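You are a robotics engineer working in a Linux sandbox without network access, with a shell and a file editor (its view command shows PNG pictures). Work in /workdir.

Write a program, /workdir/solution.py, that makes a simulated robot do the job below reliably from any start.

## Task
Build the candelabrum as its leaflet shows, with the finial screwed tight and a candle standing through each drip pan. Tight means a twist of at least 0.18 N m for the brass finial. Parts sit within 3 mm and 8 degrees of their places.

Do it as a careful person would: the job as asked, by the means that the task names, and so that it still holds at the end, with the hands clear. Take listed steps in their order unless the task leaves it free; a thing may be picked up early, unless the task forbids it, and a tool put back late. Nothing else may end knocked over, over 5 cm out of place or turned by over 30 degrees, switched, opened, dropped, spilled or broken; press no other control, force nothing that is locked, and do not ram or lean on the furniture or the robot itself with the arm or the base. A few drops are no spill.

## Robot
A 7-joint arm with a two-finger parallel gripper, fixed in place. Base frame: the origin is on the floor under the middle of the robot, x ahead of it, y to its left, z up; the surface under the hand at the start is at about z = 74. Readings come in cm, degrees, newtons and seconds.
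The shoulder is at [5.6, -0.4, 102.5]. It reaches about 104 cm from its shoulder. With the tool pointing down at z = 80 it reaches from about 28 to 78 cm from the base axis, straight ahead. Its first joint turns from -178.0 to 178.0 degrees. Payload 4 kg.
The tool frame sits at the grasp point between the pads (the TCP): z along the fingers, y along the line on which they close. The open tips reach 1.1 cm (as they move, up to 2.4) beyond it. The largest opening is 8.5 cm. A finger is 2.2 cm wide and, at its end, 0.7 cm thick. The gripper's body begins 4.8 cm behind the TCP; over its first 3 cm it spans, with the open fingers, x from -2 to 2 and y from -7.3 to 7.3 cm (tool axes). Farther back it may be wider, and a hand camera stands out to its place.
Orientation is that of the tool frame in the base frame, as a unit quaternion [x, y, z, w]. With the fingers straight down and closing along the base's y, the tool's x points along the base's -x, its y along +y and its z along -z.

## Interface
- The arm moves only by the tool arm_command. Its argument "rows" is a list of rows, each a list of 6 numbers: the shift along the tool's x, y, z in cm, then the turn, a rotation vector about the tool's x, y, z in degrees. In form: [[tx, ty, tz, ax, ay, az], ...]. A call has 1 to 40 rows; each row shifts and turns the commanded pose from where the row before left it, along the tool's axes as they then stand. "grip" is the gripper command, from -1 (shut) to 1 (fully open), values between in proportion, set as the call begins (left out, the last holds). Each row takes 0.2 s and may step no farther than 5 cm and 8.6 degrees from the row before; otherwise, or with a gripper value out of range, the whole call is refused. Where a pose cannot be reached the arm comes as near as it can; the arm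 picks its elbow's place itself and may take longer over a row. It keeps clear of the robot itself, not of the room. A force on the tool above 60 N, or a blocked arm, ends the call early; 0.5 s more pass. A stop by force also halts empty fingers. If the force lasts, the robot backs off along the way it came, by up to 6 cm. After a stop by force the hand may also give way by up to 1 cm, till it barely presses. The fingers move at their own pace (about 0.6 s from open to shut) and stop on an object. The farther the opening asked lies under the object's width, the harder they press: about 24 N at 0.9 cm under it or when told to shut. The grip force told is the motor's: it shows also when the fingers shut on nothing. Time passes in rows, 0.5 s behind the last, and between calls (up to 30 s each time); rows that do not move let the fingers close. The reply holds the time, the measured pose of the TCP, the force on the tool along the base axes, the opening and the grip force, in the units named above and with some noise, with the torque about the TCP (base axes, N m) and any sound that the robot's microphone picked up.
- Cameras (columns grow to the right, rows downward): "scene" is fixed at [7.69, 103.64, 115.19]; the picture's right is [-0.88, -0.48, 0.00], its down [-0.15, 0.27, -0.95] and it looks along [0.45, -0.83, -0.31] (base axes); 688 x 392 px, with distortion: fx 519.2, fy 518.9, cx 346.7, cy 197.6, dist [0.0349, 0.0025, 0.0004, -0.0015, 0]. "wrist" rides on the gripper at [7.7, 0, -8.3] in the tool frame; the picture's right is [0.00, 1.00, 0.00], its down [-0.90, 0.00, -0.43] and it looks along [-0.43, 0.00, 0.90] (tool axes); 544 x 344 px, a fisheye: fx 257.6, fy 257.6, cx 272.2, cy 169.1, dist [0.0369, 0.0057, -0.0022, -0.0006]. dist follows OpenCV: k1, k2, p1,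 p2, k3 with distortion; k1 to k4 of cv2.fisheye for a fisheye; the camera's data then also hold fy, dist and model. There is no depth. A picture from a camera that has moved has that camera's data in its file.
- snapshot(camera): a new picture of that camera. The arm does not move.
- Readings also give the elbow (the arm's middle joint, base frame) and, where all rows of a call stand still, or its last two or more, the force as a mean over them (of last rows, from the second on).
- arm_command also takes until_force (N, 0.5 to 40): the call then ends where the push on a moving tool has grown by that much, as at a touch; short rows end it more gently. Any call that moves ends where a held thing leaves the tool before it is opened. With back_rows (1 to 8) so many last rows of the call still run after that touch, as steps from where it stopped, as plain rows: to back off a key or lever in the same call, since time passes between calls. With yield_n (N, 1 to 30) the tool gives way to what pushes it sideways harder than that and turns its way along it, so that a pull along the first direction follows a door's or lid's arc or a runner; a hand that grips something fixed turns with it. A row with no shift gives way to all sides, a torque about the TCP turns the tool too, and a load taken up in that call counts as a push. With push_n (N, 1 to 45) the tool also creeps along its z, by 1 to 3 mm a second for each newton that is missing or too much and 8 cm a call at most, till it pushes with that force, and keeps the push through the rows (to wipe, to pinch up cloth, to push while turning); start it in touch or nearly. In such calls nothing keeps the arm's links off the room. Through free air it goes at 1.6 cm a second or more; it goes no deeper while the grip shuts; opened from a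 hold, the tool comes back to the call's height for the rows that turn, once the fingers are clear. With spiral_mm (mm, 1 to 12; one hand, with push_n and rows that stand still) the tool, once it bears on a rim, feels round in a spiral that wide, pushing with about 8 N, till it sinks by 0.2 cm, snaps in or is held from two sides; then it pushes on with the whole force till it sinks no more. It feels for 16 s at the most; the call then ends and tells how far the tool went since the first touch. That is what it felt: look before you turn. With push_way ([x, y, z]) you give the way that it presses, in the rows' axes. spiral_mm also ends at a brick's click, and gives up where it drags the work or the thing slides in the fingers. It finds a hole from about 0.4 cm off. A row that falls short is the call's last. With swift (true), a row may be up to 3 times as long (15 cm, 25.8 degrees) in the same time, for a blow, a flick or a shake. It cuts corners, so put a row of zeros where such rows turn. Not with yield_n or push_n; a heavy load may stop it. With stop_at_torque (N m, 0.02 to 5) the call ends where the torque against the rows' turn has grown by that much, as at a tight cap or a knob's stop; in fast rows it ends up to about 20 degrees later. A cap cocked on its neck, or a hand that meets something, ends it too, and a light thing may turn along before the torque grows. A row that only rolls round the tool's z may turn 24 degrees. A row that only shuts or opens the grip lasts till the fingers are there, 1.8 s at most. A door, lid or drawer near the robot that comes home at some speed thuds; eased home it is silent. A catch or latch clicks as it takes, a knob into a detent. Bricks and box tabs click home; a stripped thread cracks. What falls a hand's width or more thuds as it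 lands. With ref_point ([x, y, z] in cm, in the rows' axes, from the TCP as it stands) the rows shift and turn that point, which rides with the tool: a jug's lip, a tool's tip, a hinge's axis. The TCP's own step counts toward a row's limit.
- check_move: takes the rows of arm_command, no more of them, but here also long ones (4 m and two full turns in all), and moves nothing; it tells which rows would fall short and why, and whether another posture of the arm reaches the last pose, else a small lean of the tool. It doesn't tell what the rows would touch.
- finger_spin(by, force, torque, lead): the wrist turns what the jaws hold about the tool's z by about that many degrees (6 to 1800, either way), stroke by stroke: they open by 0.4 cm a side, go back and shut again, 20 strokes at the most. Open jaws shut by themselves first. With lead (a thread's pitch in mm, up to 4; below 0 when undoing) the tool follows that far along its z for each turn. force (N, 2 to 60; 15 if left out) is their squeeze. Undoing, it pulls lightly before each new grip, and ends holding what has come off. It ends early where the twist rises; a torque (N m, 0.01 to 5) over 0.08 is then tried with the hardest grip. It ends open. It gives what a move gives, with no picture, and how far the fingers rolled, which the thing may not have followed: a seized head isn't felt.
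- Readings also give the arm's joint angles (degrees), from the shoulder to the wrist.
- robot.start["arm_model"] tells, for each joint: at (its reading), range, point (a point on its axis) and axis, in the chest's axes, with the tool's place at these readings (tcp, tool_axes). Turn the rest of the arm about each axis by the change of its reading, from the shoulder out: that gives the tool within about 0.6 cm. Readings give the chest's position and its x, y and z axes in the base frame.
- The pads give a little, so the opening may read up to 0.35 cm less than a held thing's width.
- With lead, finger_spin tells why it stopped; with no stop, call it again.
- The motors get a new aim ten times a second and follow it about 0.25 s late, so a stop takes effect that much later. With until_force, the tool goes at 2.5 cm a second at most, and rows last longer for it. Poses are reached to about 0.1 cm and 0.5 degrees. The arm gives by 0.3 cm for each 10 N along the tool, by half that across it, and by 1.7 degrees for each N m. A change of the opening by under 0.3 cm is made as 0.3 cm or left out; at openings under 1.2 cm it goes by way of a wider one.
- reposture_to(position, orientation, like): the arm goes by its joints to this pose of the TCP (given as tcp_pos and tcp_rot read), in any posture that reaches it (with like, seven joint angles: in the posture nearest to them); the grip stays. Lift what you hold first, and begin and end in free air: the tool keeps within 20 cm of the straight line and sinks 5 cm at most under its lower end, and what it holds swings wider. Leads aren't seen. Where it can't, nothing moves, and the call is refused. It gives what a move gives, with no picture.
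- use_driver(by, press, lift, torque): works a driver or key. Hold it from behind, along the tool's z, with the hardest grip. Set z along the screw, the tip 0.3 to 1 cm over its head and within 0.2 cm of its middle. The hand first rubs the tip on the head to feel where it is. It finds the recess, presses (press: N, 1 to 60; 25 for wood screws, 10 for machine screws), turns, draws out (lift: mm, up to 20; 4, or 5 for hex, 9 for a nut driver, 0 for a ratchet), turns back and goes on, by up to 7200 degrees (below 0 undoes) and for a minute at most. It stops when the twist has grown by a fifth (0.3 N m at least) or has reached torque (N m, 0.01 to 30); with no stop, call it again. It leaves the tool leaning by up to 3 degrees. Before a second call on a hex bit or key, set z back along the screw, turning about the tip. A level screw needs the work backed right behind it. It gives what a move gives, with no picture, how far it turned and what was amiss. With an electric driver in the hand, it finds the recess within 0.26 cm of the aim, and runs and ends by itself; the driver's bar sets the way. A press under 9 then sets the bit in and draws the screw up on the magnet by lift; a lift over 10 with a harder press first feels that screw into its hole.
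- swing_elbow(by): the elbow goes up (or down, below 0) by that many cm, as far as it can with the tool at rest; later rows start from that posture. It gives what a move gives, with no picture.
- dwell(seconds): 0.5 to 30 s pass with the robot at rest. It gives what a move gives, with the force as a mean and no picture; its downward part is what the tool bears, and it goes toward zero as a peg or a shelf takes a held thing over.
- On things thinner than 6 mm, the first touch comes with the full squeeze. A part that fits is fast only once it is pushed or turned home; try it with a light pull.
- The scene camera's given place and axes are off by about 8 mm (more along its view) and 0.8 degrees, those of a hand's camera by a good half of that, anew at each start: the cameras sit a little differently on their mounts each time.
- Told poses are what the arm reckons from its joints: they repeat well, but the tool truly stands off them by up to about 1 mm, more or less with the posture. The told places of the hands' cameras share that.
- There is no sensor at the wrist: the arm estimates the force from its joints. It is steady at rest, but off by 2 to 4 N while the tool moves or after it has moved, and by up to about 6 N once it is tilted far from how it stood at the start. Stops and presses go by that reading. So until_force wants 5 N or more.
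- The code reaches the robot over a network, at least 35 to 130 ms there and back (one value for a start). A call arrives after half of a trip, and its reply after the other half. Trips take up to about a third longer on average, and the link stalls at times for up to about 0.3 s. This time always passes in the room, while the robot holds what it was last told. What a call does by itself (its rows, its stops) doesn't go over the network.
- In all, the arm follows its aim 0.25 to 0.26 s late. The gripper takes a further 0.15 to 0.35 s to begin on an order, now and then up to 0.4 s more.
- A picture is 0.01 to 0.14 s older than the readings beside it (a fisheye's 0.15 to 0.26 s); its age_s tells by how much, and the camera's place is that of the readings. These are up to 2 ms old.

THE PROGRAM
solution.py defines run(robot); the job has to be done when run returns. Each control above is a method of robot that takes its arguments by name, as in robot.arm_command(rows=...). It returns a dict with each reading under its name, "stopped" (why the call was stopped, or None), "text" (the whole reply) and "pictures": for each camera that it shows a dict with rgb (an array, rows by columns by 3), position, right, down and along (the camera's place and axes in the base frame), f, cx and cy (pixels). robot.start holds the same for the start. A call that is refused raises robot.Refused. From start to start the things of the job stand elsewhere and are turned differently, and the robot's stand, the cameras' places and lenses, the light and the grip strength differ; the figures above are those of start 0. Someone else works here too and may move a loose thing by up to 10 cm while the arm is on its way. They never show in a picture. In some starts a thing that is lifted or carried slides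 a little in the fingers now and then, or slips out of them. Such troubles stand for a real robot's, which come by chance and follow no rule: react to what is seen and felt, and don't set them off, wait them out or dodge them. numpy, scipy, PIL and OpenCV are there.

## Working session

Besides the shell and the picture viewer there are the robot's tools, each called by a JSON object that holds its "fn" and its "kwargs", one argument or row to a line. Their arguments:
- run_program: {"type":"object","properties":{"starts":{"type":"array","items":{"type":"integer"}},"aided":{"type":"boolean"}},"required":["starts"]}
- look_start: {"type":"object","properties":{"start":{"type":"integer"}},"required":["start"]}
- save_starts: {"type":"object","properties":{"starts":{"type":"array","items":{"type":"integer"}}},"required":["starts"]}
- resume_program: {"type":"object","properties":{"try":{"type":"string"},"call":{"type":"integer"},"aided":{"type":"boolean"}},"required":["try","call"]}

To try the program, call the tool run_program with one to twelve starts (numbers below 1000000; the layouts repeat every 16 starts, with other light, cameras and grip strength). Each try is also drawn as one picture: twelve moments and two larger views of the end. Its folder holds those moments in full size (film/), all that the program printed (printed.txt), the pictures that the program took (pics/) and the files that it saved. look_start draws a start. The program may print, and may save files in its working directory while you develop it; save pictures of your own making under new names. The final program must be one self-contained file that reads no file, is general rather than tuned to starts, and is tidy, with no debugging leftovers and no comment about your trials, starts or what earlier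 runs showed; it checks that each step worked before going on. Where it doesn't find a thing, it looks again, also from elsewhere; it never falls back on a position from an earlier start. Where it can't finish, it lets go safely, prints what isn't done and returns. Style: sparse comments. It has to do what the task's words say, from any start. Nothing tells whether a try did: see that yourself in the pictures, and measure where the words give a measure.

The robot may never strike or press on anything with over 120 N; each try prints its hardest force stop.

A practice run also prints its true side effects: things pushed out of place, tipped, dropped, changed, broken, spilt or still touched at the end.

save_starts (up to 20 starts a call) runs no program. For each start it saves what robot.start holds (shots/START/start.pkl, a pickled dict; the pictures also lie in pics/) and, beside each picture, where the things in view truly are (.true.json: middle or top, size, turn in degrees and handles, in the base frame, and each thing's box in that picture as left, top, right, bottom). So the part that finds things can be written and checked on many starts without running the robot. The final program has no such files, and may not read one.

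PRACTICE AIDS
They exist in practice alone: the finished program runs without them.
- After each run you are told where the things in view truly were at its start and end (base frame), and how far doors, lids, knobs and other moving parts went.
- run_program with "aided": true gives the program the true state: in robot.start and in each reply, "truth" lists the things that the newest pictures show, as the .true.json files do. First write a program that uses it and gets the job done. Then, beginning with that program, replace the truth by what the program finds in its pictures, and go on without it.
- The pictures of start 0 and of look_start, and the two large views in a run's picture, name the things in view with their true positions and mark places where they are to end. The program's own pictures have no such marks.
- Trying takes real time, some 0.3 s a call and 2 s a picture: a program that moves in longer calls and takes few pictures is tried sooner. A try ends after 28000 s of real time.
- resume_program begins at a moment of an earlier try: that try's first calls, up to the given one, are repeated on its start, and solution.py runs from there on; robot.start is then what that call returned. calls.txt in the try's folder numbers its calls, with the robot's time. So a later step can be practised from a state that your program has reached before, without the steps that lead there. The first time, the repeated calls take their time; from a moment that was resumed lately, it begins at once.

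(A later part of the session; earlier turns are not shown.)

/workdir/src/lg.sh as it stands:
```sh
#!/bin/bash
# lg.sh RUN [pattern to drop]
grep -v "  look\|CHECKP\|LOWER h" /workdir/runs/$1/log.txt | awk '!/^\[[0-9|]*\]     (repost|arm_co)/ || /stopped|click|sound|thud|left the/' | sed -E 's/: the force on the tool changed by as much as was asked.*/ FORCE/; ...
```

```bash
cd /workdir/src; cat p5_plan.py p6_room.py
```

```text
# ---------------------------------------------------------------- keeping clear

HAND_BOXES = [((5.8, 0, -12.0), (10.0, 2.0, -7.3)), ((3.0, 0, -18.0), (8.7, 4.6, -12.0)), ((-5.7, 0, -12.3), (0, 1.9, -7.3))]
WRIST_RADIUS, WRIST_SPAN = 4.4, (-33.0, -7.8)
AMPLE = 3.0
AROUND_HAND = np.array([(-5.7, -7.5, -33.0), (10.0, 7.5, 2.5)]) + [[-AMPLE], [AMPLE]]
STILL = np.zeros((1, 3))


@functools.lru_cache(64)
def hand_bulk(opening):
    """The hand's boxes on its +y side, and the corners that can come nearest to a table."""
    boxes = np.array(finger_boxes(opening) + HAND_BOXES)
    corners = np.vstack([list(itertools.product(*box.T)) for box in boxes])
    rings = [circle(0, 0, z, WRIST_RADIUS, 12) for z in WRIST_SPAN]
    return boxes.astype(np.float32), np.vstack([corners, corners * [1, -1, 1], *rings])


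def boxed(points, low, high):
    for axis in (2, 1, 0):
        points = points[:, (points[axis] > low[axis]) & (points[axis] < high[axis])]
    return points


def hand_gap(tool, opening, points, moves=STILL):
    """The least distance from the points to the hand, shifted from the tool pose by each of the moves."""
    moves = np.float32(moves @ tool[:3, :3])
    local = np.float32(tool[:3, :3].T @ points.T - (tool[:3, 3] @ tool[:3, :3])[:, None])
    local = boxed(local, AROUND_HAND[0] + moves.min(0), AROUND_HAND[1] + moves.max(0))
    local = boxed((local[:, None] - moves.T[..., None]).reshape(3, -1), *AROUND_HAND)
    local[1] = np.abs(local[1])
    along = np.maximum(np.maximum(WRIST_SPAN[0] - local[2], local[2] - WRIST_SPAN[1]), 0)
    least = np.hypot(np.maximum(np.hypot(local[0], local[1]) - WRIST_RADIUS, 0), along).min(initial=AMPLE)
    for low, high in hand_bulk(round(opening, 1))[0][..., None]:
        outside = np.maximum(np.maximum(low - local, local - high), 0)
        least = min(least, np.sqrt(np.einsum('dn,dn->n', outside, outside).min(initial=AMPLE ** 2)))
    return float(least)


def lowest(tool, opening, carried=()):
    return float((np.vstack([hand_bulk(round(opening, 1))[1], *carried]) @ tool[2, :3]).min() + tool[2, 3])


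def skin_of(things):
    return np.vstack([np.zeros((0, 3))] + [apply(thing.pose, thing.kind.skin) for thing in things])


def strides(start, end, step):
    """The shifts that lead straight from one pose's place to another's, the start left out."""
    way = end[:3, 3] - start[:3, 3]
    count = int(np.linalg.norm(way) / step) + 1
    return np.arange(1, count + 1)[:, None] / count * way


class Space:
    """All that stands in the way, as points."""

    def __init__(self, bench, things):
        self.points = np.vstack([bench.clutter, skin_of(things)])
        self.tree = cKDTree(self.points)
        self.tall = self.points[self.points[:, 2] > TABLE + 8][::3]

    def hand(self, tool, opening, moves=STILL):
        return min(hand_gap(tool, opening, self.points, moves), lowest(tool, opening) + moves[:, 2].min() - TABLE)

    def part(self, points):
        return min(self.tree.query(points, distance_upper_bound=2.0)[0].min(), points[:, 2].min() - TABLE, 2.0)

    def links(self, joint_places):
        least = joint_places[[3, 5], 2].min() - TABLE
        for a, b in (joint_places[[1, 3]], joint_places[[3, 5]]):
            t = np.clip((self.tall - a) @ (b - a) / ((b - a) @ (b - a)), 0, 1)
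            least = np.linalg.norm(self.tall - a - t[:, None] * (b - a), axis=1).min(initial=least)
        return least - 6.5

    def along(self, path, opening, carried=None, step=2.0):
        """The least gap while the tool shifts from pose to pose, the first left out."""
        least = AMPLE
        for start, end in zip(path, path[1:]):
            moves = strides(start, end, step)
            if least > 0.15:
                least = min(least, self.hand(start, opening, moves))
            if least > 0.15 and carried is not None:
                least = min(least, self.part((apply(start, carried) + moves[:, None]).reshape(-1, 3)))
        return least


def crowding(distance, least=0.25):
    return np.inf if distance < least else 0.6 / distance - 0.6 / AMPLE


def cost_of(option):
    return option[0]


# ---------------------------------------------------------------- choosing grasps

TURNS = np.arange(0, 360, 15)
LEANS = np.arange(-180, 180, 10)
BITES = ((1.4, 0, 0), (0.9, 0, 0.5), (0.85, 0.3, 0.9), (0.85, -0.3, 0.9), (0.6, 0.45, 2), (0.6, -0.45, 2))
THIN_BITES = ((0.9, 0, 0), (0.6, 0, 0.3), (0.4, 0, 0.8), (0.4, 0.4, 1.2), (0.4, -0.4, 1.2), (0.35, 0.75, 2), (0.35, -0.75, 2))


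class Handle:
    """A place to pinch a part by, across a frame's z axis. A spare one only serves to move the part about the table."""

    def __init__(self, frame, width, bites=BITES, turning=0.0, spare=False):
        self.frame, self.width, self.centre, self.spare = frame, width, frame[:3, 3], spare
        styles = np.array([[turn(x=180) @ turn(y=lean) @ shift(aside, 0, depth - tip_reach(width))
                            for depth, aside, _ in bites] for lean in LEANS])
        self.styles = np.array([turn(z=a) for a in TURNS]) @ styles[:, :, None]
        leaning = (np.minimum(np.abs(LEANS), 100) / 70) ** 2 + 0.7 * (LEANS < 0)
        self.costs = (np.ones(len(LEANS)) if spare else leaning)[:, None, None] + np.array(bites)[:, 2:] + turning + 0 * TURNS

    def grasps(self, thing):
        """Tool poses in the part's frame by lean, bite and turn; on a lying handle one of the turns closes level."""
        up = thing.pose[2, :3] @ self.frame[:3, :3]
        lying = abs(up[2]) < 0.87 and np.isfinite(self.costs).all()
        return self.frame @ turn(z=lying * ((round(bearing(up)) + 7) % 15 - 7)) @ self.styles


def stretch(x, z, slope, width):
    return Handle(shift(x, 0, z) @ turn(y=90 - slope), width, THIN_BITES, spare=True)


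HANDLES = {
    STEM: [Handle(shift(z=4.2), 4.95, BITES[:2])],
    HUB: [Handle(shift(z=1.9), 5.8)],
    ARM: [Handle(shift(CUP, 0, 2.5), 2.88, turning=6 * np.cos(np.radians(TURNS)) ** 2),
          stretch(3.5, -0.25, -42, 0.9), stretch(4.4, -1.0, -33, 1.0), stretch(2.8, 0.35, -38, 1.0)],
    CROWN: [Handle(shift(z=2.65), 5.1)],
    FINIAL: [Handle(shift(z=2.1), 2.75),
             Handle(shift(z=2.2) @ turn(x=90), 4.4, turning=np.where(TURNS % 180, np.inf, 3.0), spare=True)],
    PAN: [Handle(shift(z=1.7), 5.55)],
    CANDLE: [Handle(shift(z=8.8), 2.06), Handle(shift(z=5.3), 2.06, spare=True)]}


class Goal:
    """Where a part is to go, on a host or else on the table, and for how many cm it slides down to get there.
    From within the last bit of that way it needs no more guiding."""

    def __init__(self, kind, local, slide=0.0, last_bit=1.0, host=None):
        self.kind, self.local, self.slide, self.last_bit, self.host = kind, local, slide, last_bit, host
        self.screwed = kind is FINIAL and host is not None
        self.fold = kind.fold or len(TURNS)

    @property
    def place(self):
        return self.host.pose @ self.local if self.host else self.local

    def raised(self, T, height):
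        return pose(height * (self.host.pose[:3, 2] if self.host else UP)) @ T


class Plan:
    """A grasp with its way in, for the sake of a goal."""

    def __init__(self, cost, thing, handle, hold, opening, back, lift, goal):
        self.cost, self.thing, self.handle, self.hold = cost, thing, handle, hold
        self.opening, self.back, self.lift, self.goal = opening, back, lift, goal


def lift_path(tool, lift, back):
    """The poses by which a part is taken up and, if it was reached from the side, drawn out."""
    lifted = pose(lift) @ tool
    return [tool, lifted] + [lifted @ shift(z=-back)] * (back > 5)


def over_table(tools, width):
    return (tools[..., 2, :3] @ hand_bulk(round(width, 1))[1].T).min(-1) + tools[..., 2, 3] > TABLE + 0.12


class Planner:
    def __init__(self, kinematics, space, ceiling, notes):
        self.kinematics, self.space, self.ceiling, self.notes = kinematics, space, ceiling, notes

    def recall(self, method, *arguments):
        """Works out a result only once."""
        key = (method.__name__, *(a.round(1).tobytes() if isinstance(a, np.ndarray) else a for a in arguments))
        if key not in self.notes:
            self.notes[key] = method(*arguments)
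        return self.notes[key]

    def above(self, tool, opening, carried=()):
        """The pose over the given one at which the hand and its load clear all loose things."""
        high = raised(tool, max(self.ceiling - lowest(tool, opening, carried), 0))
        arm = self.kinematics
        wrist = high[:3, 3] - arm.hand * high[:3, 2] - arm.shoulder
        out = np.linalg.norm(wrist[:2])
        most = np.sqrt(max((0.975 * (arm.upper + arm.fore)) ** 2 - wrist[2] ** 2, 1))
        return pose(-unit(wrist * [1, 1, 0]) * max(out - most, 0)) @ high

    def clear(self, start, end, opening, carried):
        """Whether the arm can go straight by its joints from one posture to another."""
        places, _, tools = self.kinematics.forward(np.linspace(start, end, int(np.abs(end - start).max() / 4) + 2))
        floor = min(self.ceiling, lowest(tools[0], opening, carried)) - 2.5
        for joint_places, tool in zip(places[1:], tools[1:]):
            room = min([self.space.hand(tool, opening), *(self.space.part(apply(tool, part)) for part in carried)])
            if room < 1.5 or lowest(tool, opening, carried) < floor or self.space.links(joint_places) < 0:
                return False
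        return np.linalg.norm((tools[:, :3, 3] - self.kinematics.shoulder)[:, :2], axis=1).min() > 20

    def ease(self, tools, possible, rise):
        """How awkward it is for the arm to come down to each of the possible poses."""
        costs = np.full(possible.shape, np.inf)
        if possible.any():
            tools = tools[possible]
            costs[possible] = self.kinematics.through(tools, shift(z=rise) @ tools)[1].min(1)
            costs[possible] += 6 * tools[:, 2, 1] ** 2 + 0.5 * (1 + tools[:, 2, 2])
        return costs

    def postures(self, stations, near=0):
        """Joint angles at the first station that suit going on through the others, the best first."""
        joints, costs = (values[0] for values in self.kinematics.through(*stations))
        costs = costs + np.abs(joints - near).max(1) / 150
        last = self.kinematics.postures(stations[-1])[0][0]
        for k in np.argsort(costs):
            if np.isfinite(costs[k]) and self.space.links(self.kinematics.forward(last[[k]])[0][0]) > 0:
                yield joints[k]

    def reaches(self, *stations):
        return next(self.postures(stations), None) is not None

    def taking(self, thing, handle):
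        """A handle's grasps, and what each costs apart from the things around."""
        grasps = handle.grasps(thing)
        tools = thing.pose @ grasps
        possible = over_table(tools, handle.width) & np.isfinite(handle.costs)
        return grasps, np.where(possible, handle.costs + self.ease(tools[:, 1], possible.any(1), 5)[:, None], np.inf)

    def putting(self, goal, handle, grasps):
        tools = goal.place @ grasps
        possible = over_table(tools, handle.width) & ~(goal.screwed & (tools[..., 2, 2] > -0.99))
        if goal.screwed:
            possible &= np.linalg.norm(tools[..., :2, 3] - goal.place[:2, 3], axis=-1) < 0.1
        return np.where(possible, self.ease(tools[:, 1], possible.any(1), goal.slide + 2)[:, None], np.inf)

    def lift(self, thing):
        """The first shift of a part that is taken up: upwards, and away from whatever it touches."""
        own = skin_of([thing])
        distance, nearest = self.space.tree.query(own, distance_upper_bound=0.35)
        away = unit(own[distance < 1] - self.space.points[nearest[distance < 1]]).sum(0) / ((distance < 1).sum() + 1)
        socketed = thing.kind in (CANDLE, ARM) and thing.tilt < 25
        return 4.0 * UP if socketed else 2.5 * UP + 2.0 * away * [1, 1, 0]

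    def pick_cost(self, thing, width, tool):
        """How tight it is to take a part by this tool pose, with the opening and the way in that suit."""
        own = skin_of([thing])
        for opening, extra, least in ((width + 1.6, 0, 0.6), (width + 0.9, 1, 0.3)):
            room = hand_gap(tool, opening, self.space.points)
            if room > least and hand_gap(tool, opening, own, -np.outer((0, 1.5, 3), tool[:3, 2])) > 0.2:
                break
        else:
            return np.inf, None, None
        carried = apply(inverse(tool), own[::2])
        for back in (5.0, 11.0, 17.0):
            before = tool @ shift(z=-back)
            way_in = self.space.along([tool, before], opening)
            if way_in < 0.3:
                break
            high = self.above(before, opening)
            way_in = min(way_in, self.space.along([before, high], opening, step=3) - 0.5)
            if way_in < 0.3:
                continue
            out = lift_path(tool, self.recall(self.lift, thing), back)
            way_out = self.space.along([*out, self.above(out[-1], width, [carried])], width, carried, 4.1)
            if way_out > 0.3 and self.reaches(high, before, tool):
                cost = extra + (back - 5) / 6 + crowding(min(room, way_in + 0.5)) + 0.5 * crowding(way_out)
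                return cost + 0.3 * crowding(lowest(tool, width) - TABLE, 0.1), opening, back
        return np.inf, None, None

    def place_cost(self, goal, width, tool):
        room = min(self.space.hand(tool, width), self.space.hand(tool, width + 1.2))
        if room < 0.12:
            return np.inf
        entry, away = raised(tool, goal.slide + 1), tool @ shift(z=-5)
        high = self.above(entry, width, [apply(inverse(tool) @ goal.place, goal.kind.hull)])
        room = min(room + 0.2, self.space.along([tool, entry, high], width))
        if room < 0.3 or not self.reaches(high, entry, tool):
            return np.inf
        return crowding(min(room, self.space.along([tool, away, self.above(away, width + 1.2)], width + 1.2)))

    def placing(self, goal, width, hold, joints):
        """The best pose at a goal for a part that is held, with its cost."""
        places = np.array([goal.place @ turn(z=a) for a in TURNS[::len(TURNS) // goal.fold]])
        tools = places @ inverse(hold)
        postures, awkward = self.kinematics.postures(tools)
        costs = self.ease(tools, ~(goal.screwed & (tools[:, 2, 2] > -0.99)), goal.slide + 2)
        costs += np.min(np.abs(postures - joints).max(-1) / 150 + np.isinf(awkward) * 9, axis=1)
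        best = (np.inf, None)
        for k in np.argsort(costs):
            if costs[k] < best[0]:
                best = min(best, (costs[k] + self.place_cost(goal, width, tools[k]), places[k]), key=cost_of)
        return best

    def options(self, thing, handle, goal):
        """The grasps of a handle, each with its least possible cost and the ways of putting the part down by it."""
        grasps, taking = self.recall(self.taking, thing, handle)
        putting = self.recall(self.putting, goal, handle, grasps) if goal else np.zeros(taking.shape)
        fold = goal.fold if goal and not handle.spare else 1
        turns = (np.arange(len(TURNS))[:, None] + np.arange(fold) * len(TURNS) // fold) % len(TURNS)
        least = taking + putting[..., turns].min(-1)
        for lean, bite, a in zip(*np.nonzero(np.isfinite(least))):
            yield least[lean, bite, a], taking[lean, bite, a], handle, grasps[lean, bite], a, putting[lean, bite], turns[a]

    def best(self, thing, goal=None):
        """The cheapest way to take a part up and, given a goal, to bring it there; or None."""
        handles = [handle for handle in HANDLES[thing.kind] if not (handle.spare and goal and goal.host)]
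        best, bound = None, np.inf
        for least, cost, handle, grasps, a, putting, turns in sorted(
                (option for handle in handles for option in self.options(thing, handle, goal)), key=cost_of)[:1500]:
            if least + 0.8 > bound:
                break
            tight, opening, back = self.recall(self.pick_cost, thing, handle.width, thing.pose @ grasps[a])
            for b in turns[np.argsort(putting[turns])]:
                total = cost + tight + putting[b]
                if total + 0.4 >= bound:
                    break
                total += self.recall(self.place_cost, goal, handle.width, goal.place @ grasps[b]) if goal else 0
                if total < bound:
                    bound = total
                    best = Plan(total, thing, handle, inverse(grasps[a]), opening, back, self.recall(self.lift, thing), goal)
        return best


# ---------------------------------------------------------------- getting about

class Workplace:
    """What is known of the bench and the things on it, and how to get about and look."""

    def __init__(self, robot):
        self.hand = Hand(robot)
        self.arm = self.hand.kinematics
        self.bench = Bench.unknown()
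        self.base = Thing(BASE)
        self.view = self.held = self.hold = self.grasped = self.handle = None
        self.things, self.way_out = [], []
        scene = robot.start['pictures']['scene']
        eye, along = np.array(scene['position']), np.array(scene['along'])
        self.middle = eye + along * (TABLE + 8 - eye[2]) / min(along[2], -0.1)

    def members(self, *without):
        return [member for thing in self.things for member in thing.group if member not in without]

    def planner(self, without=None, besides=(), notes=None):
        things = [*self.members(without), *besides]
        tops = [apply(thing.pose, thing.kind.hull)[:, 2].max() for thing in things]
        return Planner(self.arm, Space(self.bench, things), max([TABLE + 19.4, *tops]) + 2.5, {} if notes is None else notes)

    @property
    def load(self):
        return [apply(self.hold, self.held.kind.skin[::2])] if self.held else []

    def look(self):
        view = self.view = self.hand.look()
        if self.held:
            self.held.pose = view.tool @ self.hold
            view.load = Thing(self.held.kind, self.held.pose)
        return view

    def go(self, target, pace=2.5, **options):
        stopped = self.hand.move(target, pace, **options)
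        if stopped:
            raise Trouble(f'the hand was stopped on its way: {stopped}')

    def route(self, planner, end, lift, stride):
        """Joint angles to pass so that the tool follows an arc over everything, or None if that is not clear."""
        arm, start, opening, load = self.arm, self.hand.joints, self.hand.opening, self.load
        a, b = (arm.tool_at(joints)[:3, 3] - arm.shoulder for joints in (start, end))
        swept = (bearing(b) - bearing(a) + 180) % 360 - 180
        count = int(np.abs(end - start).max() / stride) + 1 + (lift > 0)
        way = [start]
        for t in np.arange(1, count) / count:
            out, up = (1 - t) * np.array([np.hypot(*a[:2]), a[2]]) + t * np.array([np.hypot(*b[:2]), b[2]])
            place = arm.shoulder + heading(bearing(a) + t * swept) * out + UP * (up + lift)
            joints = start + t * (end - start)
            for _ in range(3):
                joints = arm.bend(joints, place)
                place = place + UP * max(planner.ceiling + lift - lowest(arm.tool_at(joints), opening, load), 0)
            way.append(joints)
        way.append(end)
        return way[1:] if all(planner.clear(*leg, opening, load) for leg in zip(way, way[1:])) else None

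    def withdraw(self):
        while self.way_out:
            self.go(self.way_out.pop(0), 1.0)

    def rise(self, planner):
        self.withdraw()
        high = planner.above(self.hand.tool, self.hand.opening, self.load)
        if gap(high, self.hand.tool)[0] > 0.5:
            self.go(high)

    def travel(self, stations):
        """Rises over everything and goes to the first station, in a posture that suits the others too."""
        planner = self.planner()
        self.rise(planner)
        for posture in itertools.islice(planner.postures(stations, self.hand.joints), 4):
            for end in self.arm.refine([posture], stations[0]):
                ways = (self.route(planner, end, *style) for style in ((0, 80), (2, 50), (6, 35), (12, 25), (20, 18)))
                way = next(filter(None, ways), [])
                try:
                    stopped = next(filter(None, map(self.hand.swing, way)), None)
                except Refusal:
                    continue
                if stopped:
                    raise Trouble(f'the arm was stopped on its way: {stopped}')
                if way:
                    return
        raise Refusal('there is no clear way to a pose')

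    def lookout(self, turned, out, height, pitch):
        way = heading(bearing(self.middle - self.arm.shoulder) + turned)
        axes = axes_from(way * np.sin(np.radians(pitch)) - UP * np.cos(np.radians(pitch)), way)
        return pose(self.arm.shoulder * [1, 1, 0] + way * out + UP * (TABLE + height), axes)

    def view_from(self, tools):
        views = []
        for tool in tools:
            try:
                self.travel([tool])
            except Refusal:
                continue
            views.append(self.look())
        return views

    def views_of(self, point, sides=(-70, 0, 70)):
        """Close views of a place from several sides."""
        planner, tools = self.planner(), []
        opening, load = self.hand.opening, self.load
        way = bearing(point - self.arm.shoulder)
        for side in sides:
            options = []
            for pitch, swing, extra in itertools.product((0, 12, 24, 36, 48, 60), (0, -15, 15, -30, 30), (0, 8)):
                aside = heading(way + side * 0.5 + swing)
                frame = pose(axes=axes_from(aside * np.sin(np.radians(pitch)) - UP * np.cos(np.radians(pitch)), aside)) @ turn(z=-side * 0.5)
                ray = frame[:3, :3] @ CAMERA[:3, :3] @ (0, -0.1, 1)
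                rise = planner.ceiling + 0.5 + extra - lowest(frame, opening, load) + apply(frame, CAMERA[:3, 3])[2] - point[2]
                tool = pose(point + ray * rise / ray[2] - apply(frame, CAMERA[:3, 3])) @ frame
                options.append((abs(swing) / 15 + abs(pitch - 12 - abs(side) / 3) / 20 + extra / 5, tool))
            costs = self.arm.postures([tool for _, tool in options])[1].min(1) + [cost for cost, _ in options]
            ranked = (options[k][1] for k in np.argsort(costs) if np.isfinite(costs[k]))
            tools += itertools.islice((tool for tool in ranked if planner.space.hand(tool, opening) > 2.5), 1)
        return self.view_from(sorted(tools, key=lambda tool: gap(tool, tools[0])[1],
                                     reverse=bool(tools) and gap(tools[-1], self.hand.tool)[1] < gap(tools[0], self.hand.tool)[1]))

    def sweep(self, offset=0):
        inner = [self.lookout(turned + offset, 40, 32, 15) for turned in (-52, -26, 0, 26, 52)]
        outer = [self.lookout(turned + offset, 62, 33, 35) for turned in (42, 21, 0, -21, -42)]
        order = 1 if np.cross(self.middle - self.arm.shoulder, self.hand.tool[:3, 3] - self.arm.shoulder)[2] < 0 else -1
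        return self.view_from(inner[::order] + outer[::order])
```

```bash
cd /workdir/src; cat p4_arm.py p7_stock.py hooks.py x4.py
```

```text
# ---------------------------------------------------------------- the arm

class Kinematics:
    def __init__(self, start):
        model = start['arm_model']
        chest = pose(start['chest position'], np.array(start['chest axes']).T)
        self.limits = np.array(model['range'], float)
        self.points = apply(chest, model['point'])
        self.axes = unit(np.array(model['axis']) @ chest[:3, :3].T)
        self.tool = chest @ pose(model['tcp'], Rotation.from_matrix(np.array(model['tool_axes']).T).as_matrix())
        points, axes, tool = self.forward(-np.array([model['at']]))
        self.points, self.axes, self.tool = points[0], axes[0], tool[0]
        self.shoulder = np.array([*self.points[0, :2], self.points[1, 2]])
        self.upper, self.fore = np.diff(self.points[[1, 3, 5], 2])
        self.hand = self.tool[2, 3] - self.points[5, 2]

    def forward(self, joints):
        """Joint places, joint axes and tool poses for rows of joint angles."""
        chain = np.tile(np.eye(4), (len(joints), 1, 1))
        points, axes = [], []
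        for point, axis, angles in zip(self.points, self.axes, np.transpose(joints)):
            points.append(chain[:, :3, :3] @ point + chain[:, :3, 3])
            axes.append(chain[:, :3, :3] @ axis)
            link = np.tile(np.eye(4), (len(joints), 1, 1))
            link[:, :3, :3] = Rotation.from_rotvec(np.outer(angles, axis), degrees=True).as_matrix()
            link[:, :3, 3] = point - link[:, :3, :3] @ point
            chain = chain @ link
        return np.stack(points, 1), np.stack(axes, 1), chain @ self.tool

    def refine(self, joints, target, rounds=8):
        """The joint angles nearest to the given ones that reach the target; unreachable rows are dropped."""
        joints = np.array(joints, float)
        for _ in range(rounds + 1):
            points, axes, tools = self.forward(joints)
            miss = np.c_[target[:3, 3] - tools[:, :3, 3],
                         30 * Rotation.from_matrix(target[:3, :3] @ tools[:, :3, :3].transpose(0, 2, 1)).as_rotvec()]
            reached = np.linalg.norm(miss, axis=1) < 0.03
            if reached.all():
                break
            jacobian = np.concatenate([np.cross(axes, tools[:, None, :3, 3] - points), 30 * axes], axis=2)
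            gram = jacobian.transpose(0, 2, 1) @ jacobian + 0.3 * np.eye(6)
            joints += np.clip(np.degrees(jacobian @ np.linalg.solve(gram, miss[..., None]))[..., 0], -15, 15)
        return joints[reached]

    def bend(self, joints, place):
        """Moves the shoulder and the elbow so that the tool comes near a place; the wrist stays as it is."""
        joints, free = np.array(joints, float), [0, 1, 3]
        for _ in range(12):
            points, axes, tool = (values[0] for values in self.forward([joints]))
            jacobian = np.cross(axes, tool[:3, 3] - points)[free]
            step = jacobian @ np.linalg.solve(jacobian.T @ jacobian + 30 * np.eye(3), place - tool[:3, 3])
            joints[free] = np.clip(joints[free] + np.clip(np.degrees(step), -10, 10), *(self.limits[free] + [12, -8]).T)
        return joints

    def tool_at(self, joints):
        return self.forward([joints])[2][0]

    def margin(self, joints):
        return np.minimum(joints - self.limits[:, 0], self.limits[:, 1] - joints)

    def postures(self, targets):
        """For each target a range of postures with the elbow up, and how awkward each is: infinite if out of reach."""
        targets = np.asarray(targets).reshape(-1, 1, 4, 4)
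        line = targets[..., :3, 3] - self.hand * targets[..., :3, 2] - self.shoulder
        span = np.linalg.norm(line, axis=-1, keepdims=True)
        stretch = span[..., 0] / (self.upper + self.fore)
        swivel = np.radians([0.0, -15, 15, -30, 30, -48, 48, -66, 66])
        side = unit(np.cross(line, UP))
        ahead = (span ** 2 + self.upper ** 2 - self.fore ** 2) / (2 * span)
        out = np.cross(side, unit(line)) * np.cos(swivel)[:, None] + side * np.sin(swivel)[:, None]
        elbow = ahead * unit(line) + np.sqrt(np.maximum(self.upper ** 2 - ahead ** 2, 1e-6)) * out
        angles, links = [], Rotation.identity()
        for way in (unit(elbow), unit(line - elbow)):
            way = links.inv().apply(way.reshape(-1, 3))
            angles.append(np.c_[np.arctan2(way[:, 1], way[:, 0]), np.arccos(np.clip(way[:, 2], -1, 1))])
            links = links * Rotation.from_euler('ZY', angles[-1])
        inner = np.hstack(angles).reshape(len(targets), -1, 4)
        inner = np.where(np.abs(inner[..., 2:3]) > np.pi / 2, inner * [1, -1, 1, 1] + [np.pi, 0, np.pi, 0], inner)
        rest = links.inv().as_matrix().reshape(len(targets), -1, 3, 3) @ targets[..., :3, :3] @ self.tool[:3, :3].T
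        wrist = np.stack([np.arctan2(rest[..., 1, 2], rest[..., 0, 2]), np.arccos(np.clip(rest[..., 2, 2], -1, 1)),
                          np.arctan2(rest[..., 2, 1], -rest[..., 2, 0])], -1)
        joints = np.concatenate([np.dstack([inner, wrist]), np.dstack([inner, wrist * [1, -1, 1] + [np.pi, 0, np.pi]])], 1)
        joints = (np.degrees(joints) * np.sign(self.axes.sum(1)) + 180) % 360 - 180
        margin = self.margin(joints)
        cost = np.tile(swivel / 0.8, 2) ** 2 + 2 * (ramp(margin, 25, 0) ** 2).sum(-1) + 1.5 * ramp(stretch, 0.95, 0.995)
        cost += ramp(np.abs(joints[..., 5]), 18, 0) + (joints[..., 2] / 70) ** 2 + (joints[..., 4] / 140) ** 2
        return joints, np.where((margin.min(-1) > 4) & (stretch > 0.42) & (stretch < 0.993), cost, np.inf)

    def through(self, *stations):
        """Like postures, for runs of nearby targets that one posture has to pass; the joints are those at the first."""
        joints, cost = self.postures(stations[0])
        for targets in stations[1:]:
            further, more = self.postures(targets)
            cost = np.where(np.abs(further - joints).max(-1) < 70, np.maximum(cost, more), np.inf)
        return joints, cost


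class Hand:
    """The robot's controls, in terms of tool poses."""

    def __init__(self, robot):
        self.robot, self.reading = robot, robot.start
        self.kinematics = Kinematics(robot.start)
        self.lens = Lens(robot.start['pictures']['wrist'])
        self.wood = None

    def do(self, control, **arguments):
        try:
            self.reading = getattr(self.robot, control)(**arguments)
        except self.robot.Refused as refusal:
            raise Refusal(f'{control} was refused: {refusal}') from None
        return self.reading['stopped']

    @property
    def tool(self):
        return pose(self.reading['tcp_pos'], Rotation.from_quat(self.reading['tcp_rot']).as_matrix())

    @property
    def joints(self):
        return np.array(self.reading['joint angles'], float)

    @property
    def opening(self):
        return float(np.clip(self.reading['opening'], 0, 8.5))

    @property
    def force(self):
        return np.array(self.reading['force'], float)

    def move(self, target, pace=2.0, **options):
        """Goes straight to the target by so many cm a row; tells why it stopped short, if it did."""
        start = self.tool
        distance, angle = gap(start, target)
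        count = int(max(distance / pace, angle / min(6.0, 5 * pace))) + 1
        return self.follow([blend(start, target, (k + 1) / count) for k in range(count)], **options)

    def follow(self, stations, **options):
        steps = [inverse(a) @ b for a, b in zip([self.tool, *stations], stations)]
        rows = [[*step[:3, 3].tolist(), *rotation_between(np.eye(4), step).tolist()] for step in steps]
        for k in range(0, len(rows), 40):
            stopped = self.do('arm_command', rows=rows[k:k + 40], **options)
            if stopped:
                return stopped
        return None

    def press(self, stations, **options):
        """Passes the stations while bearing down lightly."""
        return self.follow(stations, push_n=7, push_way=(-self.tool[2, :3]).tolist(), **options)

    def swing(self, joints):
        tool = self.kinematics.tool_at(joints)
        return self.do('reposture_to', position=tool[:3, 3].tolist(), like=joints.tolist(),
                       orientation=Rotation.from_matrix(tool[:3, :3]).as_quat().tolist())

    def grip(self, opening):
        for _ in range(3):
            before = self.opening
            self.do('arm_command', rows=[[0] * 6] * 2, grip=float(np.clip(opening / 4.25 - 1, -1, 1)))
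            if abs(self.opening - opening) < 0.25 or self.reading['grasp_force'] > 10 and abs(self.opening - before) < 0.05:
                break

    def look(self):
        self.do('dwell', seconds=0.5)
        return View(self.robot.snapshot(camera='wrist')['pictures']['wrist'], self.lens, self.opening, self.wood)


# ---------------------------------------------------------------- keeping track of the parts

KIT = {BASE: 1, RACK: 1, STEM: 1, CROWN: 1, CANDLE: 4, HUB: 1, PAN: 4, ARM: 4, FINIAL: 1}
GOOD, POOR = 0.5, 0.33


class Stock(Workplace):
    """Knows where every part is, and notices when one is no longer there."""

    disorders = (TIDY,)

    def lacking(self, kind):
        if kind is BASE:
            return int(self.base.quality < POOR)
        return KIT[kind] - sum(thing.kind is kind for thing in [*self.members(), self.held] if thing)

    def complete(self):
        return not any(self.lacking(kind) for kind in KIT)

    def others(self, thing):
        return [other for other in self.things if other is not thing]

    def forget(self, thing):
        thing.quality = 0.0
        if thing is not self.base:
            self.things = self.others(thing)

    def check(self, views):
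        """Forgets the things that do not show where they were, and returns those places."""
        leads = []
        for thing in list(self.things):
            near = [view for view in views if view.shows(thing) and np.linalg.norm(view.eye - thing.centre) < 45]
            twin = thing.copy(thing.pose)
            refit(twin, sorted(near, key=lambda view: np.linalg.norm(view.eye - thing.centre))[:4], self.others(thing), 0.3, (3, 2))
            if not any(len(edges.local) > 0.5 * edges.whole for edges in twin.matches):
                continue
            if twin.quality < POOR:
                self.forget(thing)
                leads.append(thing.centre)
            elif twin.quality > GOOD and (len(near) > 2 or np.linalg.norm(twin.centre - thing.centre) > 0.3):
                thing.put(twin.pose)
        return leads

    def watch(self):
        view = self.look()
        leads = self.check([view])
        if leads:
            raise Trouble('something is no longer where it was', leads)
        return view

    def discover(self, kind, views, middle, reach, disorders):
        """Adds what the views show of the lacking parts of a kind; returns the places of doubtful matches."""
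        like = self.base if kind is BASE else Thing(kind)
        while self.lacking(kind):
            found = [thing for disorder in disorders
                     for thing in find(like, views, self.others(like), self.bench, middle, reach, self.lacking(kind), disorder)]
            found.sort(key=lambda thing: -thing.quality)
            if not found or found[0].quality < GOOD:
                return [thing.centre for thing in found[:self.lacking(kind)] if thing.quality > 0.2]
            if kind is BASE:
                self.base.put(found[0].pose)
                self.base.quality = found[0].quality
                self.things = [self.base, *self.others(self.base)]
            for thing in found:
                if self.lacking(kind) and thing.quality >= GOOD and (kind is RACK or not overlaps(thing, self.things)):
                    self.things.append(thing)
        return []

    def review(self, views, middle, reach):
        """Brings what is known up to date with the views; returns the places that want a closer look."""
        before = self.check(views)
        known = [thing for thing in self.things if thing.quality]
        leads = [place for kind in KIT for place in self.discover(kind, views, middle, reach, (TIDY,) if kind in FIXTURES else self.disorders)]
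        if FALLEN in self.disorders:
            leads += [place for kind in KIT if kind not in FIXTURES for place in self.discover(kind, views, middle, reach, (PERCHED,))]
        self.bench.survey_clutter([thing for thing in self.things if thing not in known])
        return before + leads

    def survey(self, offset):
        views = self.sweep(offset)
        if self.hand.wood is None:
            self.hand.wood = np.median([view.wood for view in views], axis=0)
        for view in views:
            view.wood = self.hand.wood
        self.bench = Bench(views, self.middle)
        self.bench.survey_clutter(self.things)
        if not self.things:
            views = views + self.meet_base(views)
            self.bench.survey_clutter(self.things)
        return self.review(views, self.middle, 75)

    def meet_base(self, views):
        """Finds the base and, by close views of it, the camera's true place."""
        for guess in find(self.base, views, [], self.bench, self.middle, 50)[:2]:
            close = self.views_of(guess.centre + 4 * UP)
            for base in find(self.base, close, [], self.bench, guess.centre, 16)[:1]:
                calibrate(self.hand.lens, base, close, [])
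                seen = [view for view in views if refit(base.copy(base.pose), [view], [], 0.3, (3, 2)) > POOR]
                if calibrate(self.hand.lens, base, close + seen, []) > 0.62:
                    self.base, self.things, base.quality = base, [base], quality(base)
                    return close
        self.hand.lens.error = np.eye(4)
        raise Trouble('the marble base was not found')

    def take_stock(self, leads=(), sweeps=2):
        """Looks till every part is accounted for: first at the given places, then all over the bench."""
        leads = list(leads)
        for sweep in range(sweeps + 1):
            visited = []
            while leads and len(visited) < 6 and not self.complete():
                place = leads.pop(0)
                if all(np.linalg.norm((place - other)[:2]) > 6 for other in visited):
                    visited.append(place)
                    leads += self.review(self.views_of(place), place, 30)
            if self.complete() or sweep == sweeps:
                break
            leads = self.survey(13 * sweep)
        self.disorders = (TIDY, FALLEN)

    def free_spots(self, planner, near, count=3):
        """Bare places on the table within easy reach."""
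        cells = self.bench.cells[::2, ::2].reshape(-1, 3)
        out = np.linalg.norm((cells - self.arm.shoulder)[:, :2], axis=1)
        cells = cells[(out > 36) & (out < 68) & self.bench.inside(cells, 8)]
        room = cKDTree(planner.space.points[:, :2]).query(cells[:, :2])[0]
        room = np.minimum(room, np.linalg.norm((cells - self.base.centre)[:, :2], axis=1) - 14)
        merit = np.minimum(room, 13) - np.linalg.norm(cells - near, axis=1) / 12 - 2 * ~self.bench.inside(cells, 14)
        merit -= np.abs(np.linalg.norm((cells - self.arm.shoulder)[:, :2], axis=1) - 55) / 8
        spots = []
        for k in np.argsort(-merit):
            if len(spots) < count and room[k] > 4 and all(np.linalg.norm(cells[k] - spot) > 10 for spot in spots):
                spots.append(cells[k])
        return spots


# ================================================================ DEV HOOKS
import pickle, time, copyreg, traceback, sys
np.set_printoptions(precision=2, suppress=True, linewidth=200)
KINDS = {k.name: k for k in (BASE, STEM, HUB, ARM, CROWN, FINIAL, PAN, CANDLE, RACK)}
DEV = dict(calls=0, views=[], log=None, robot=None, nview=0)
def log(*a):
    if DEV['log'] is None: DEV['log'] = open('log.txt', 'w', buffering=1)
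    print('[%d|%.0f]' % (DEV['calls'], time.process_time()), *a, file=DEV['log'])
class _P(pickle.Pickler):
    def persistent_id(self, o):
        if isinstance(o, Kind): return ('kind', o.name)
        if isinstance(o, Shape):
            for k in KINDS.values():
                if k.shape is o: return ('shape', k.name)
        if isinstance(o, Spy): return ('robot', '')
        if isinstance(o, Handle): return ('handle', next((k.name, h.index(o)) for k, h in HANDLES.items() if o in h))
        if isinstance(o, Edges): return ('none', '')
        if isinstance(o, View) and self.light: return ('view', o.path) if hasattr(o, 'path') else ('none', '')
        if type(o).__name__ in CLASSES and isinstance(o, type): return None
        if isinstance(o, type) and o.__name__ in CLASSES: return ('class', o.__name__)
CLASSES = ('Job', 'Workplace', 'Hand', 'Thing', 'Lens', 'View', 'Bench', 'Kinematics', 'Goal', 'Plan', 'Stock', 'Foresight', 'Handling')
class _U(pickle.Unpickler):
    def persistent_load(self, p):
        return {'kind': lambda: KINDS[p[1]], 'shape': lambda: KINDS[p[1]].shape, 'robot': lambda: DEV['robot'], 'none': lambda: None, 'view': lambda: undump(p[1])[0], 'handle': lambda: HANDLES[KINDS[p[1][0]]][p[1][1]], 'class': lambda: globals()[p[1]]}[p[0]]()
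def dump(o, name, light=True):
    with open(name, 'wb') as f:
        p = _P(f); p.light = light; p.dump(o)
def undump(name):
    return _U(open(name, 'rb')).load()
def _lens_state(self):
    return {k: v for k, v in self.__dict__.items() if k not in ('rays', 'masks')}
def _lens_set(self, s):
    self.__init__(dict(f=s['focal'][0], fy=s['focal'][1], cx=s['centre'][0], cy=s['centre'][1], dist=s['dist'], model='fisheye' if s['fisheye'] else '', rgb=np.zeros(tuple(s['size'][::-1]) + (1,), np.uint8)))
    self.error = s['error']
Lens.__getstate__, Lens.__setstate__ = _lens_state, _lens_set
View.__getstate__ = lambda self: {**self.__dict__, 'maps': {}}
Hand.__getstate__ = lambda self: {**self.__dict__, 'reading': {k: v for k, v in self.reading.items() if k != 'pictures'}}
class Spy:
    def __init__(self, robot):
        self.r, self.start, self.Refused = robot, robot.start, robot.Refused
    def __getattr__(self, name):
        def call(**a):
            try: r = getattr(self.r, name)(**a)
            except self.Refused as e:
                log('REFUSED', name, e); raise
            DEV['calls'] += 1
            if name == 'snapshot':
                DEV['truth'] = r.get('truth'); return r
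            b = {k: (len(v) if k == 'rows' else v) for k, v in a.items() if k not in ('position', 'orientation', 'like')}
            if name != 'dwell' or a['seconds'] > 0.5:
                log('   ', name[:6], b, 't%.0f' % r['time'], np.array(r['tcp_pos']), 'F', np.array(r['force']), 'M', np.array(r['wrist_torque']), 'o', r['opening'], 'g', r['grasp_force'], r['stopped'] or '',
                    '|'.join(l for l in r['text'].split('\n') if l.split(':')[0] not in ('time', 'tcp_pos', 'tcp_rot', 'force', 'wrist_torque', 'opening', 'grasp_force', 'joint angles', 'elbow', 'chest position', 'chest axes') and not l.startswith('joints allow'))[:400],
                    np.round(r['joint angles']) if name == 'reposture_to' else '')
            return r
        return call
def wrap(cls, name, show=None):
    f = getattr(cls, name)
    def g(self, *a, **k):
        if show is None: log('>', name, *[getattr(getattr(x, 'kind', None), 'name', '') for x in a])
        r = f(self, *a, **k)
        if show: show(self, r, *a, **k)
        return r
    setattr(cls, name, g)
def lean_of(T): return angle_between(T[:3, 2], -UP) * np.sign(T[2, 0] + 1e-6)
def describe(p):
    if p is None: return 'None'
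    T = p.thing.pose @ inverse(p.hold)
    return ('SPARE ' if p.handle.spare else '') + '%s at %s tilt %.0f cost %.1f (pick lean %.0f roll %.0f, o%.1f, b%d) -> %s' % (p.thing.kind.name, p.thing.centre, p.thing.tilt, p.cost, lean_of(T), np.degrees(np.arcsin(T[2, 1])), p.opening - p.handle.width, p.back, 'GOAL' if p.goal.host else 'park %s tilt %.0f' % (p.goal.place[:3, 3], angle_between(p.goal.place[:3, 2], UP)))
def flush_view(job):
    if DEV.get('view') is not None:
        v = DEV['view']
        dump((v, [(m.kind, m.pose) for m in job.members()] + ([(job.held.kind, v.load.pose)] if job.held and v.load else []), DEV.get('truth')), 'view_%03d.pkl' % DEV['nview'], light=False)
def _look(job, v):
    DEV['nview'] += 1; DEV['view'] = v; v.path = os.path.abspath('view_%03d.pkl' % DEV['nview']); log('  look', DEV['nview']); flush_view(job)
wrap(Workplace, 'look', _look)
def _refit(job, q, thing, *a, **k):
    log('  refit', thing.kind.name, 'q %.2f' % q, thing.pose[:3, 3], 'yaw %.1f tilt %.1f' % (bearing(thing.pose[:3, 0]), thing.tilt)); flush_view(job)
def _refit_held(job, q, view):
    log('  held q %.2f' % q, 'grip pt', apply(job.hold, job.handle.centre), 'axis', job.hold[:3, 2], 'x', job.hold[:3, 0], 'world', job.held.pose[:3, 3], 'tilt %.1f' % job.held.tilt); flush_view(job)
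if 'DEVRUN' in globals():
    wrap(Job, 'plan', lambda job, p, *a: log('PLAN', describe(p)))
    wrap(Job, 'refit', _refit)
    wrap(Job, 'refit_held', _refit_held)
def checkpoint(job, *extra):
    log('CHECKPOINT', DEV['calls']); dump((job, extra), 'state_%d.pkl' % DEV['calls'])
def resume(robot, path):
    job, extra = undump(path); job.hand.reading = robot.start
    for v in job.bench.views: v.lens, v.wood = job.hand.lens, job.hand.wood
    DEV['calls'] = int(path.split('_')[-1][:-4])
    return job, extra
def list_things(job):
    for t in job.things: log('  thing', t.kind.name, t.centre, 'tilt %.0f' % t.tilt, 'q %.2f' % getattr(t, 'quality', 0))
    log('  lens', job.hand.lens.error[:3, 3], rotation_between(np.eye(4), job.hand.lens.error))

# ---- dev run
def tr(thing):
    best = None
    for t in DEV.get('truth') or []:
        d = np.array(t.get('centre', [0, 0, 0])) - apply(thing.pose, thing.shape.middle + [0, 0, 0.2 * (thing.kind is CANDLE)])
        if thing.kind.name.split()[-1] in t['name'] and (best is None or np.linalg.norm(d) < np.linalg.norm(best)): best = d; tt = t.get('tilt')
    return '' if best is None else 'true %s %s' % (tt, best)
def _after(cls, name, f):
    g0 = getattr(cls, name)
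    def g(self, *a, **k):
        r = g0(self, *a, **k); f(self, r, *a, **k); return r
    setattr(cls, name, g)
def _before(cls, name, f):
    g0 = getattr(cls, name)
    def g(self, *a, **k):
        f(self, *a, **k); return g0(self, *a, **k)
    setattr(cls, name, g)
_after(Job, 'choose', lambda job, p, *a: log('PLAN', describe(p)))
_rh = Job.refit_held
def _rh2(job, view):
    g = job.grasped; q = _rh(job, view)
    d = inverse(g) @ job.hold; c = job.handle.centre
    log('  held q %.2f' % q, 'SLID' if job.grasped is not g else '', 'd', apply(job.hold, c) - apply(g, c), rotation_between(g, job.hold), 'tilt %.1f' % job.held.tilt, tr(job.held)); flush_view(job)
    return q
Job.refit_held = _rh2
_before(Job, 'advance', lambda job, goals: checkpoint(job))
_before(Job, 'put', lambda job, goal, near: (log('PUT', goal.kind.name, goal.place[:3, 3], 'lean %.0f' % lean_of(near @ inverse(job.hold))), checkpoint(job)))
_after(Job, 'lower', lambda job, r, goal: log('LOWERED h %.2f' % job.height_over(goal)))
_before(Job, 'coax', lambda job, goal: log('COAX'))
_after(Job, 'coax', lambda job, r, goal: log('COAXED h %.2f' % job.height_over(goal)))
_after(Job, 'sight', lambda job, r, goal: (log('  sight base', job.base.pose[:3, 3], 'yaw %.1f' % bearing(job.base.pose[:3, 0]), 'q %.2f' % quality(job.base), 'goal', goal.place[:3, 3]), flush_view(job)))
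_quality = quality
def quality(thing):
    q = _quality(thing); DEV.setdefault('qs', []).append((q, thing.pose[:3, 3].copy(), thing.tilt)); del DEV['qs'][:-2]
    return q
_after(Job, 'seen_at', lambda job, r, goal, views: log('  seen', goal.kind.name, r and '%.2f' % r, *['(q %.2f off %s tilt %.1f)' % (q, p - goal.place[:3, 3], t) for q, p, t in DEV['qs']]))
_after(Job, 'seated', lambda job, r, goal, views: (log('SEATED' if r else 'NOT SEATED', goal.kind.name), flush_view(job)))
_after(Job, 'take_stock', lambda job, r, *a, **k: (log('STOCK lacking', [k.name for k in KIT if job.lacking(k)]), flush_view(job)))
_before(Job, 'survey', lambda job, o: log('SURVEY', o))
_after(Job, 'check', lambda job, r, views: r and log('  GONE', r))
_after(Job, 'pick', lambda job, r, p: log('PICKED moved', inverse(job.hold)[:3, 3] - inverse(p.hold)[:3, 3], 'open %.2f' % job.hand.opening))
def _recover(job, trouble, n):
    log('TROUBLE', trouble, trouble.leads)
    DEV['troubles'] = DEV.get('troubles', 0) + 1
    if DEV['troubles'] > MAX_TROUBLES: raise SystemExit
_before(Job, 'recover', _recover)
START = int(os.getcwd().split('start')[-1]) if 'start' in os.getcwd() else -1
if START in globals().get('INJECT', ()):
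    _aim = Job.aim; rng = np.random.default_rng(START); ERR = {}
    def aim(job, goal, height, near):
        T = _aim(job, goal, height, near); n = len(job.base.riders)
        if not goal.host or DEV.get('troubles', 0) > DEV.setdefault(('t', n), DEV.get('troubles', 0)): return T
        if n not in ERR:
            way = heading(rng.uniform(0, 360))
            ERR[n] = (way * 0.3, 0 * UP) if goal.kind is not ARM and goal.kind is not HUB or n % 2 == START // 2 % 2 else (0 * UP, way * 3.5 if goal.kind is ARM else 9 * UP)
            log('INJECT', ERR[n])
        return pose(ERR[n][0]) @ spun(T, ERR[n][1], apply(T @ job.hold, (0, 0, -PEG * (goal.kind is ARM))))
    Job.aim = aim
def _torque(job, r, goal):
    hand = job.hand; out = []
    if not job.tight: return
    for a in (-8, 4, 4): hand.follow([hand.tool @ turn(z=a)])
    hand.do('dwell', seconds=0.6); m0 = hand.reading['wrist_torque'][2]
    hand.grip(0)
    for k in range(8):
        hand.do('arm_command', rows=[[0, 0, 0, 0, 0, 0.5]]); hand.do('dwell', seconds=0.6); out.append(hand.reading['wrist_torque'][2] - m0)
        if abs(out[-1]) > 0.3: break
    hand.grip(4.2); log('TORQUES', np.array(out))
if globals().get('MEASURE'): _after(Job, 'screw', _torque)
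def run(robot):
    DEV['robot'] = spy = Spy(robot)
    try:
        if RESUME:
            job, _ = resume(spy, RESUME)
            job.view = job.hand.look()
            job.recover = lambda t, g: job.__dict__.pop('recover')
        else:
            job = Job(spy)
        job.build()
        log('DONE')
    except (Exception, SystemExit):
        log(traceback.format_exc())
    print('riders', len(job.base.riders), 'troubles', DEV.get('troubles', 0) - 1, 'cpu %.0f' % time.process_time(), 'rss', __import__('resource').getrusage(0).ru_maxrss // 1024)
```

```bash
cd /workdir/src; for s in 3 4 7; do echo == $s; W=200 ./lg.sh 015_start$s | grep "TORQUES\|TROUBLE\|SLID\|COAX\|finger\|DONE\|NOT SEATED\|GONE" | cut -c1-260; done
```

```text
== 3
[0|1] TROUBLE nothing has been seen yet []
[233|35] held q 0.44 SLID d [-0.28 0.03 -0.35] [-0.55 1.09 0.3 ] tilt 1.3 true 3 [0.26 0.04 0.08]
[236|37] held q 0.64 SLID d [0.17 0.06 0.22] [-0.91 1.54 2.25] tilt 1.6 true 2 [0.08 0.09 0.22]
[300|41] TROUBLE the hand was stopped on its way: stopped in row 5: the held thing left the tool; the commanded pose is now the measured one []
[408|46] finger {'by': 1080, 'force': 15, 'torque': 0.28, 'lead': 1.25} t742 [63.87 23.37 95.7 ] F [-2.5 0.6 -1.5] M [ 0.19 -0.36 -0.07] o 4.16 g 0.1 mean force: [-2.51, 0.52, -1.56]|fingers rolled: 9
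[411|47] finger {'by': 1080, 'force': 15, 'torque': 0.28, 'lead': 1.25} t803 [63.86 23.36 95.55] F [-3. 0.7 -3.7] M [ 0.03 -0.37 0.03] o 4.16 g 0.1 mean force: [-3.05, 0.81, -3.77]|fingers rolled: 720
[414|47] finger {'by': 1080, 'force': 15, 'torque': 0.28, 'lead': 1.25} t868 [63.87 23.36 95.41] F [-3.3 0.1 -2. ] M [ 0.1 -0.53 0.1 ] o 4.16 g 0.1 the twist at the wrist rose to the torque asked for 
[417|47] finger {'by': 90, 'force': 15, 'torque': 0.28, 'lead': 1.25} t882 [63.92 23.33 95.42] F [-2.3 0.3 -0.7] M [ 0.38 -0.38 0.03] o 4.12 g 0.1 the twist at the wrist rose to the torque asked for m
[442|48] TORQUES [0.15 0.14 0.2 0.19 0.19 0.17 0.19 0.27]
[564|60] held q 0.59 SLID d [-0.02 0.07 -0.02] [-0.15 -7.01 0.18] tilt 8.1 true 1 [-0.01 0.03 0.13]
[630|70] held q 0.54 SLID d [-0.88 -0.01 0.83] [-0.05 2.21 -0.18] tilt 0.8 true 2 [0.13 0.41 1.09]
[641|75] held q 0.48 SLID d [-0.81 0.03 0.39] [-0.09 14.96 -0.23] tilt 12.8 true 5 [0.05 0.29 1.56]
[676|80] held q 0.62 SLID d [-0.01 0.08 -0.09] [0.2 0. 0.16] tilt 1.7 true 2 [-0.01 0.11 0.05]
[726|103] DONE
== 4
[0|1] TROUBLE nothing has been seen yet []
[113|20] COAX
[114|20] COAXED h 0.42
[131|24] GONE [array([53.84, 11.56, 75.39])]
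[131|24] TROUBLE something is no longer where it was [array([53.84, 11.56, 75.39])]
[209|49] held q 0.56 SLID d [-0.06 0.09 -0.13] [ 0.26 -0.73 -0.28] tilt 0.3 true 1 [-0.09 0.14 -0.07]
[229|58] TROUBLE the hand was stopped on its way: stopped in row 4: the held thing left the tool; the commanded pose is now the measured one []
[258|67] TROUBLE the hand was stopped on its way: stopped in row 4: the held thing left the tool; the commanded pose is now the measured one []
[281|78] GONE [array([27.31, 35.5 , 75.54])]
[281|78] TROUBLE something is no longer where it was [array([27.31, 35.5 , 75.54])]
[484|102] TROUBLE the hand was stopped on its way: stopped in row 8: the held thing left the tool; the commanded pose is now the measured one []
[511|105] TROUBLE the hand was stopped on its way: stopped in row 4: the held thing left the tool; the commanded pose is now the measured one []
[618|110] held q 0.64 SLID d [-0.03 0.08 -0.09] [0.04 2.11 0.23] tilt 1.8 
[631|111] finger {'by': 1080, 'force': 15, 'torque': 0.28, 'lead': 1.25} t1185 [41.7 16.87 95.76] F [ 1.9 -1.4 0.4] M [-0.04 0.29 -0.05] o 4.09 g 0.0 mean force: [1.89, -1.64, 0.31]|fingers rolled: 99
[634|111] finger {'by': 1080, 'force': 15, 'torque': 0.28, 'lead': 1.25} t1248 [41.66 16.85 95.66] F [ 1.1 0.5 -1. ] M [-0.33 0.17 -0.02] o 4.09 g 0.0 mean force: [0.93, 0.3, -0.82]|fingers rolled: 72
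[637|112] finger {'by': 1080, 'force': 15, 'torque': 0.28, 'lead': 1.25} t1305 [41.7 16.81 95.61] F [ 2.3 -0.7 0.5] M [-0.2 0.62 0.06] o 4.09 g 0.1 the twist at the wrist rose to the torque asked for 
[640|112] finger {'by': 90, 'force': 15, 'torque': 0.28, 'lead': 1.25} t1318 [41.69 16.84 95.61] F [ 0.2 -1.4 -2. ] M [-0.06 0.28 0.18] o 4.09 g 0.1 the twist at the wrist rose to the torque asked for
[665|113] TORQUES [0.02 0. 0.17 0.07 0.2 0.17 0.23 0.32]
[782|129] held q 0.56 SLID d [ 0. 0.09 -0.34] [ 0.05 -2.28 0.71] tilt 4.2 true 2 [0. 0.1 0.07]
[885|150] held q 0.58 SLID d [-0.02 0.08 0.41] [ 0.34 -1.96 0.88] tilt 3.2 true 3 [-0.13 0.05 -0.11]
[944|169] DONE
== 7
[0|1] TROUBLE nothing has been seen yet []
[420|49] held q 0.52 SLID d [-0.61 0.06 1.11] [ 0.13 -30.53 -0.36] tilt 30.0 
[421|49] finger {'by': 1080, 'force': 15, 'torque': 0.28, 'lead': 1.25} t751 [48.96 42.51 95.74] F [-1. 0.2 -0.2] M [-0.06 -0.12 -0.12] o 4.18 g 0.1 mean force: [-0.84, 0.16, -0.21]|fingers rolled: 91
[424|50] finger {'by': 1080, 'force': 15, 'torque': 0.28, 'lead': 1.25} t812 [49.01 42.49 95.43] F [-1.2 -0.3 0.3] M [ 0.01 -0.04 0.06] o 4.18 g 0.0 mean force: [-1.29, -0.32, 0.31]|fingers rolled: 72
[427|50] finger {'by': 1080, 'force': 15, 'torque': 0.28, 'lead': 1.25} t877 [49. 42.48 95.41] F [-1.2 -0.2 0.4] M [ 0.14 -0.09 -0.13] o 4.18 g 0.0 the twist at the wrist rose to the torque asked for 
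[430|50] finger {'by': 90, 'force': 15, 'torque': 0.28, 'lead': 1.25} t891 [48.96 42.48 95.42] F [-0.6 0.5 0.3] M [ 0.18 -0.01 0.04] o 4.18 g 0.2 the twist at the wrist rose to the torque asked for me
[455|51] TORQUES [0.12 0.11 0.14 0.1 0.12 0.11 0.08 0.08]
[730|97] DONE
```

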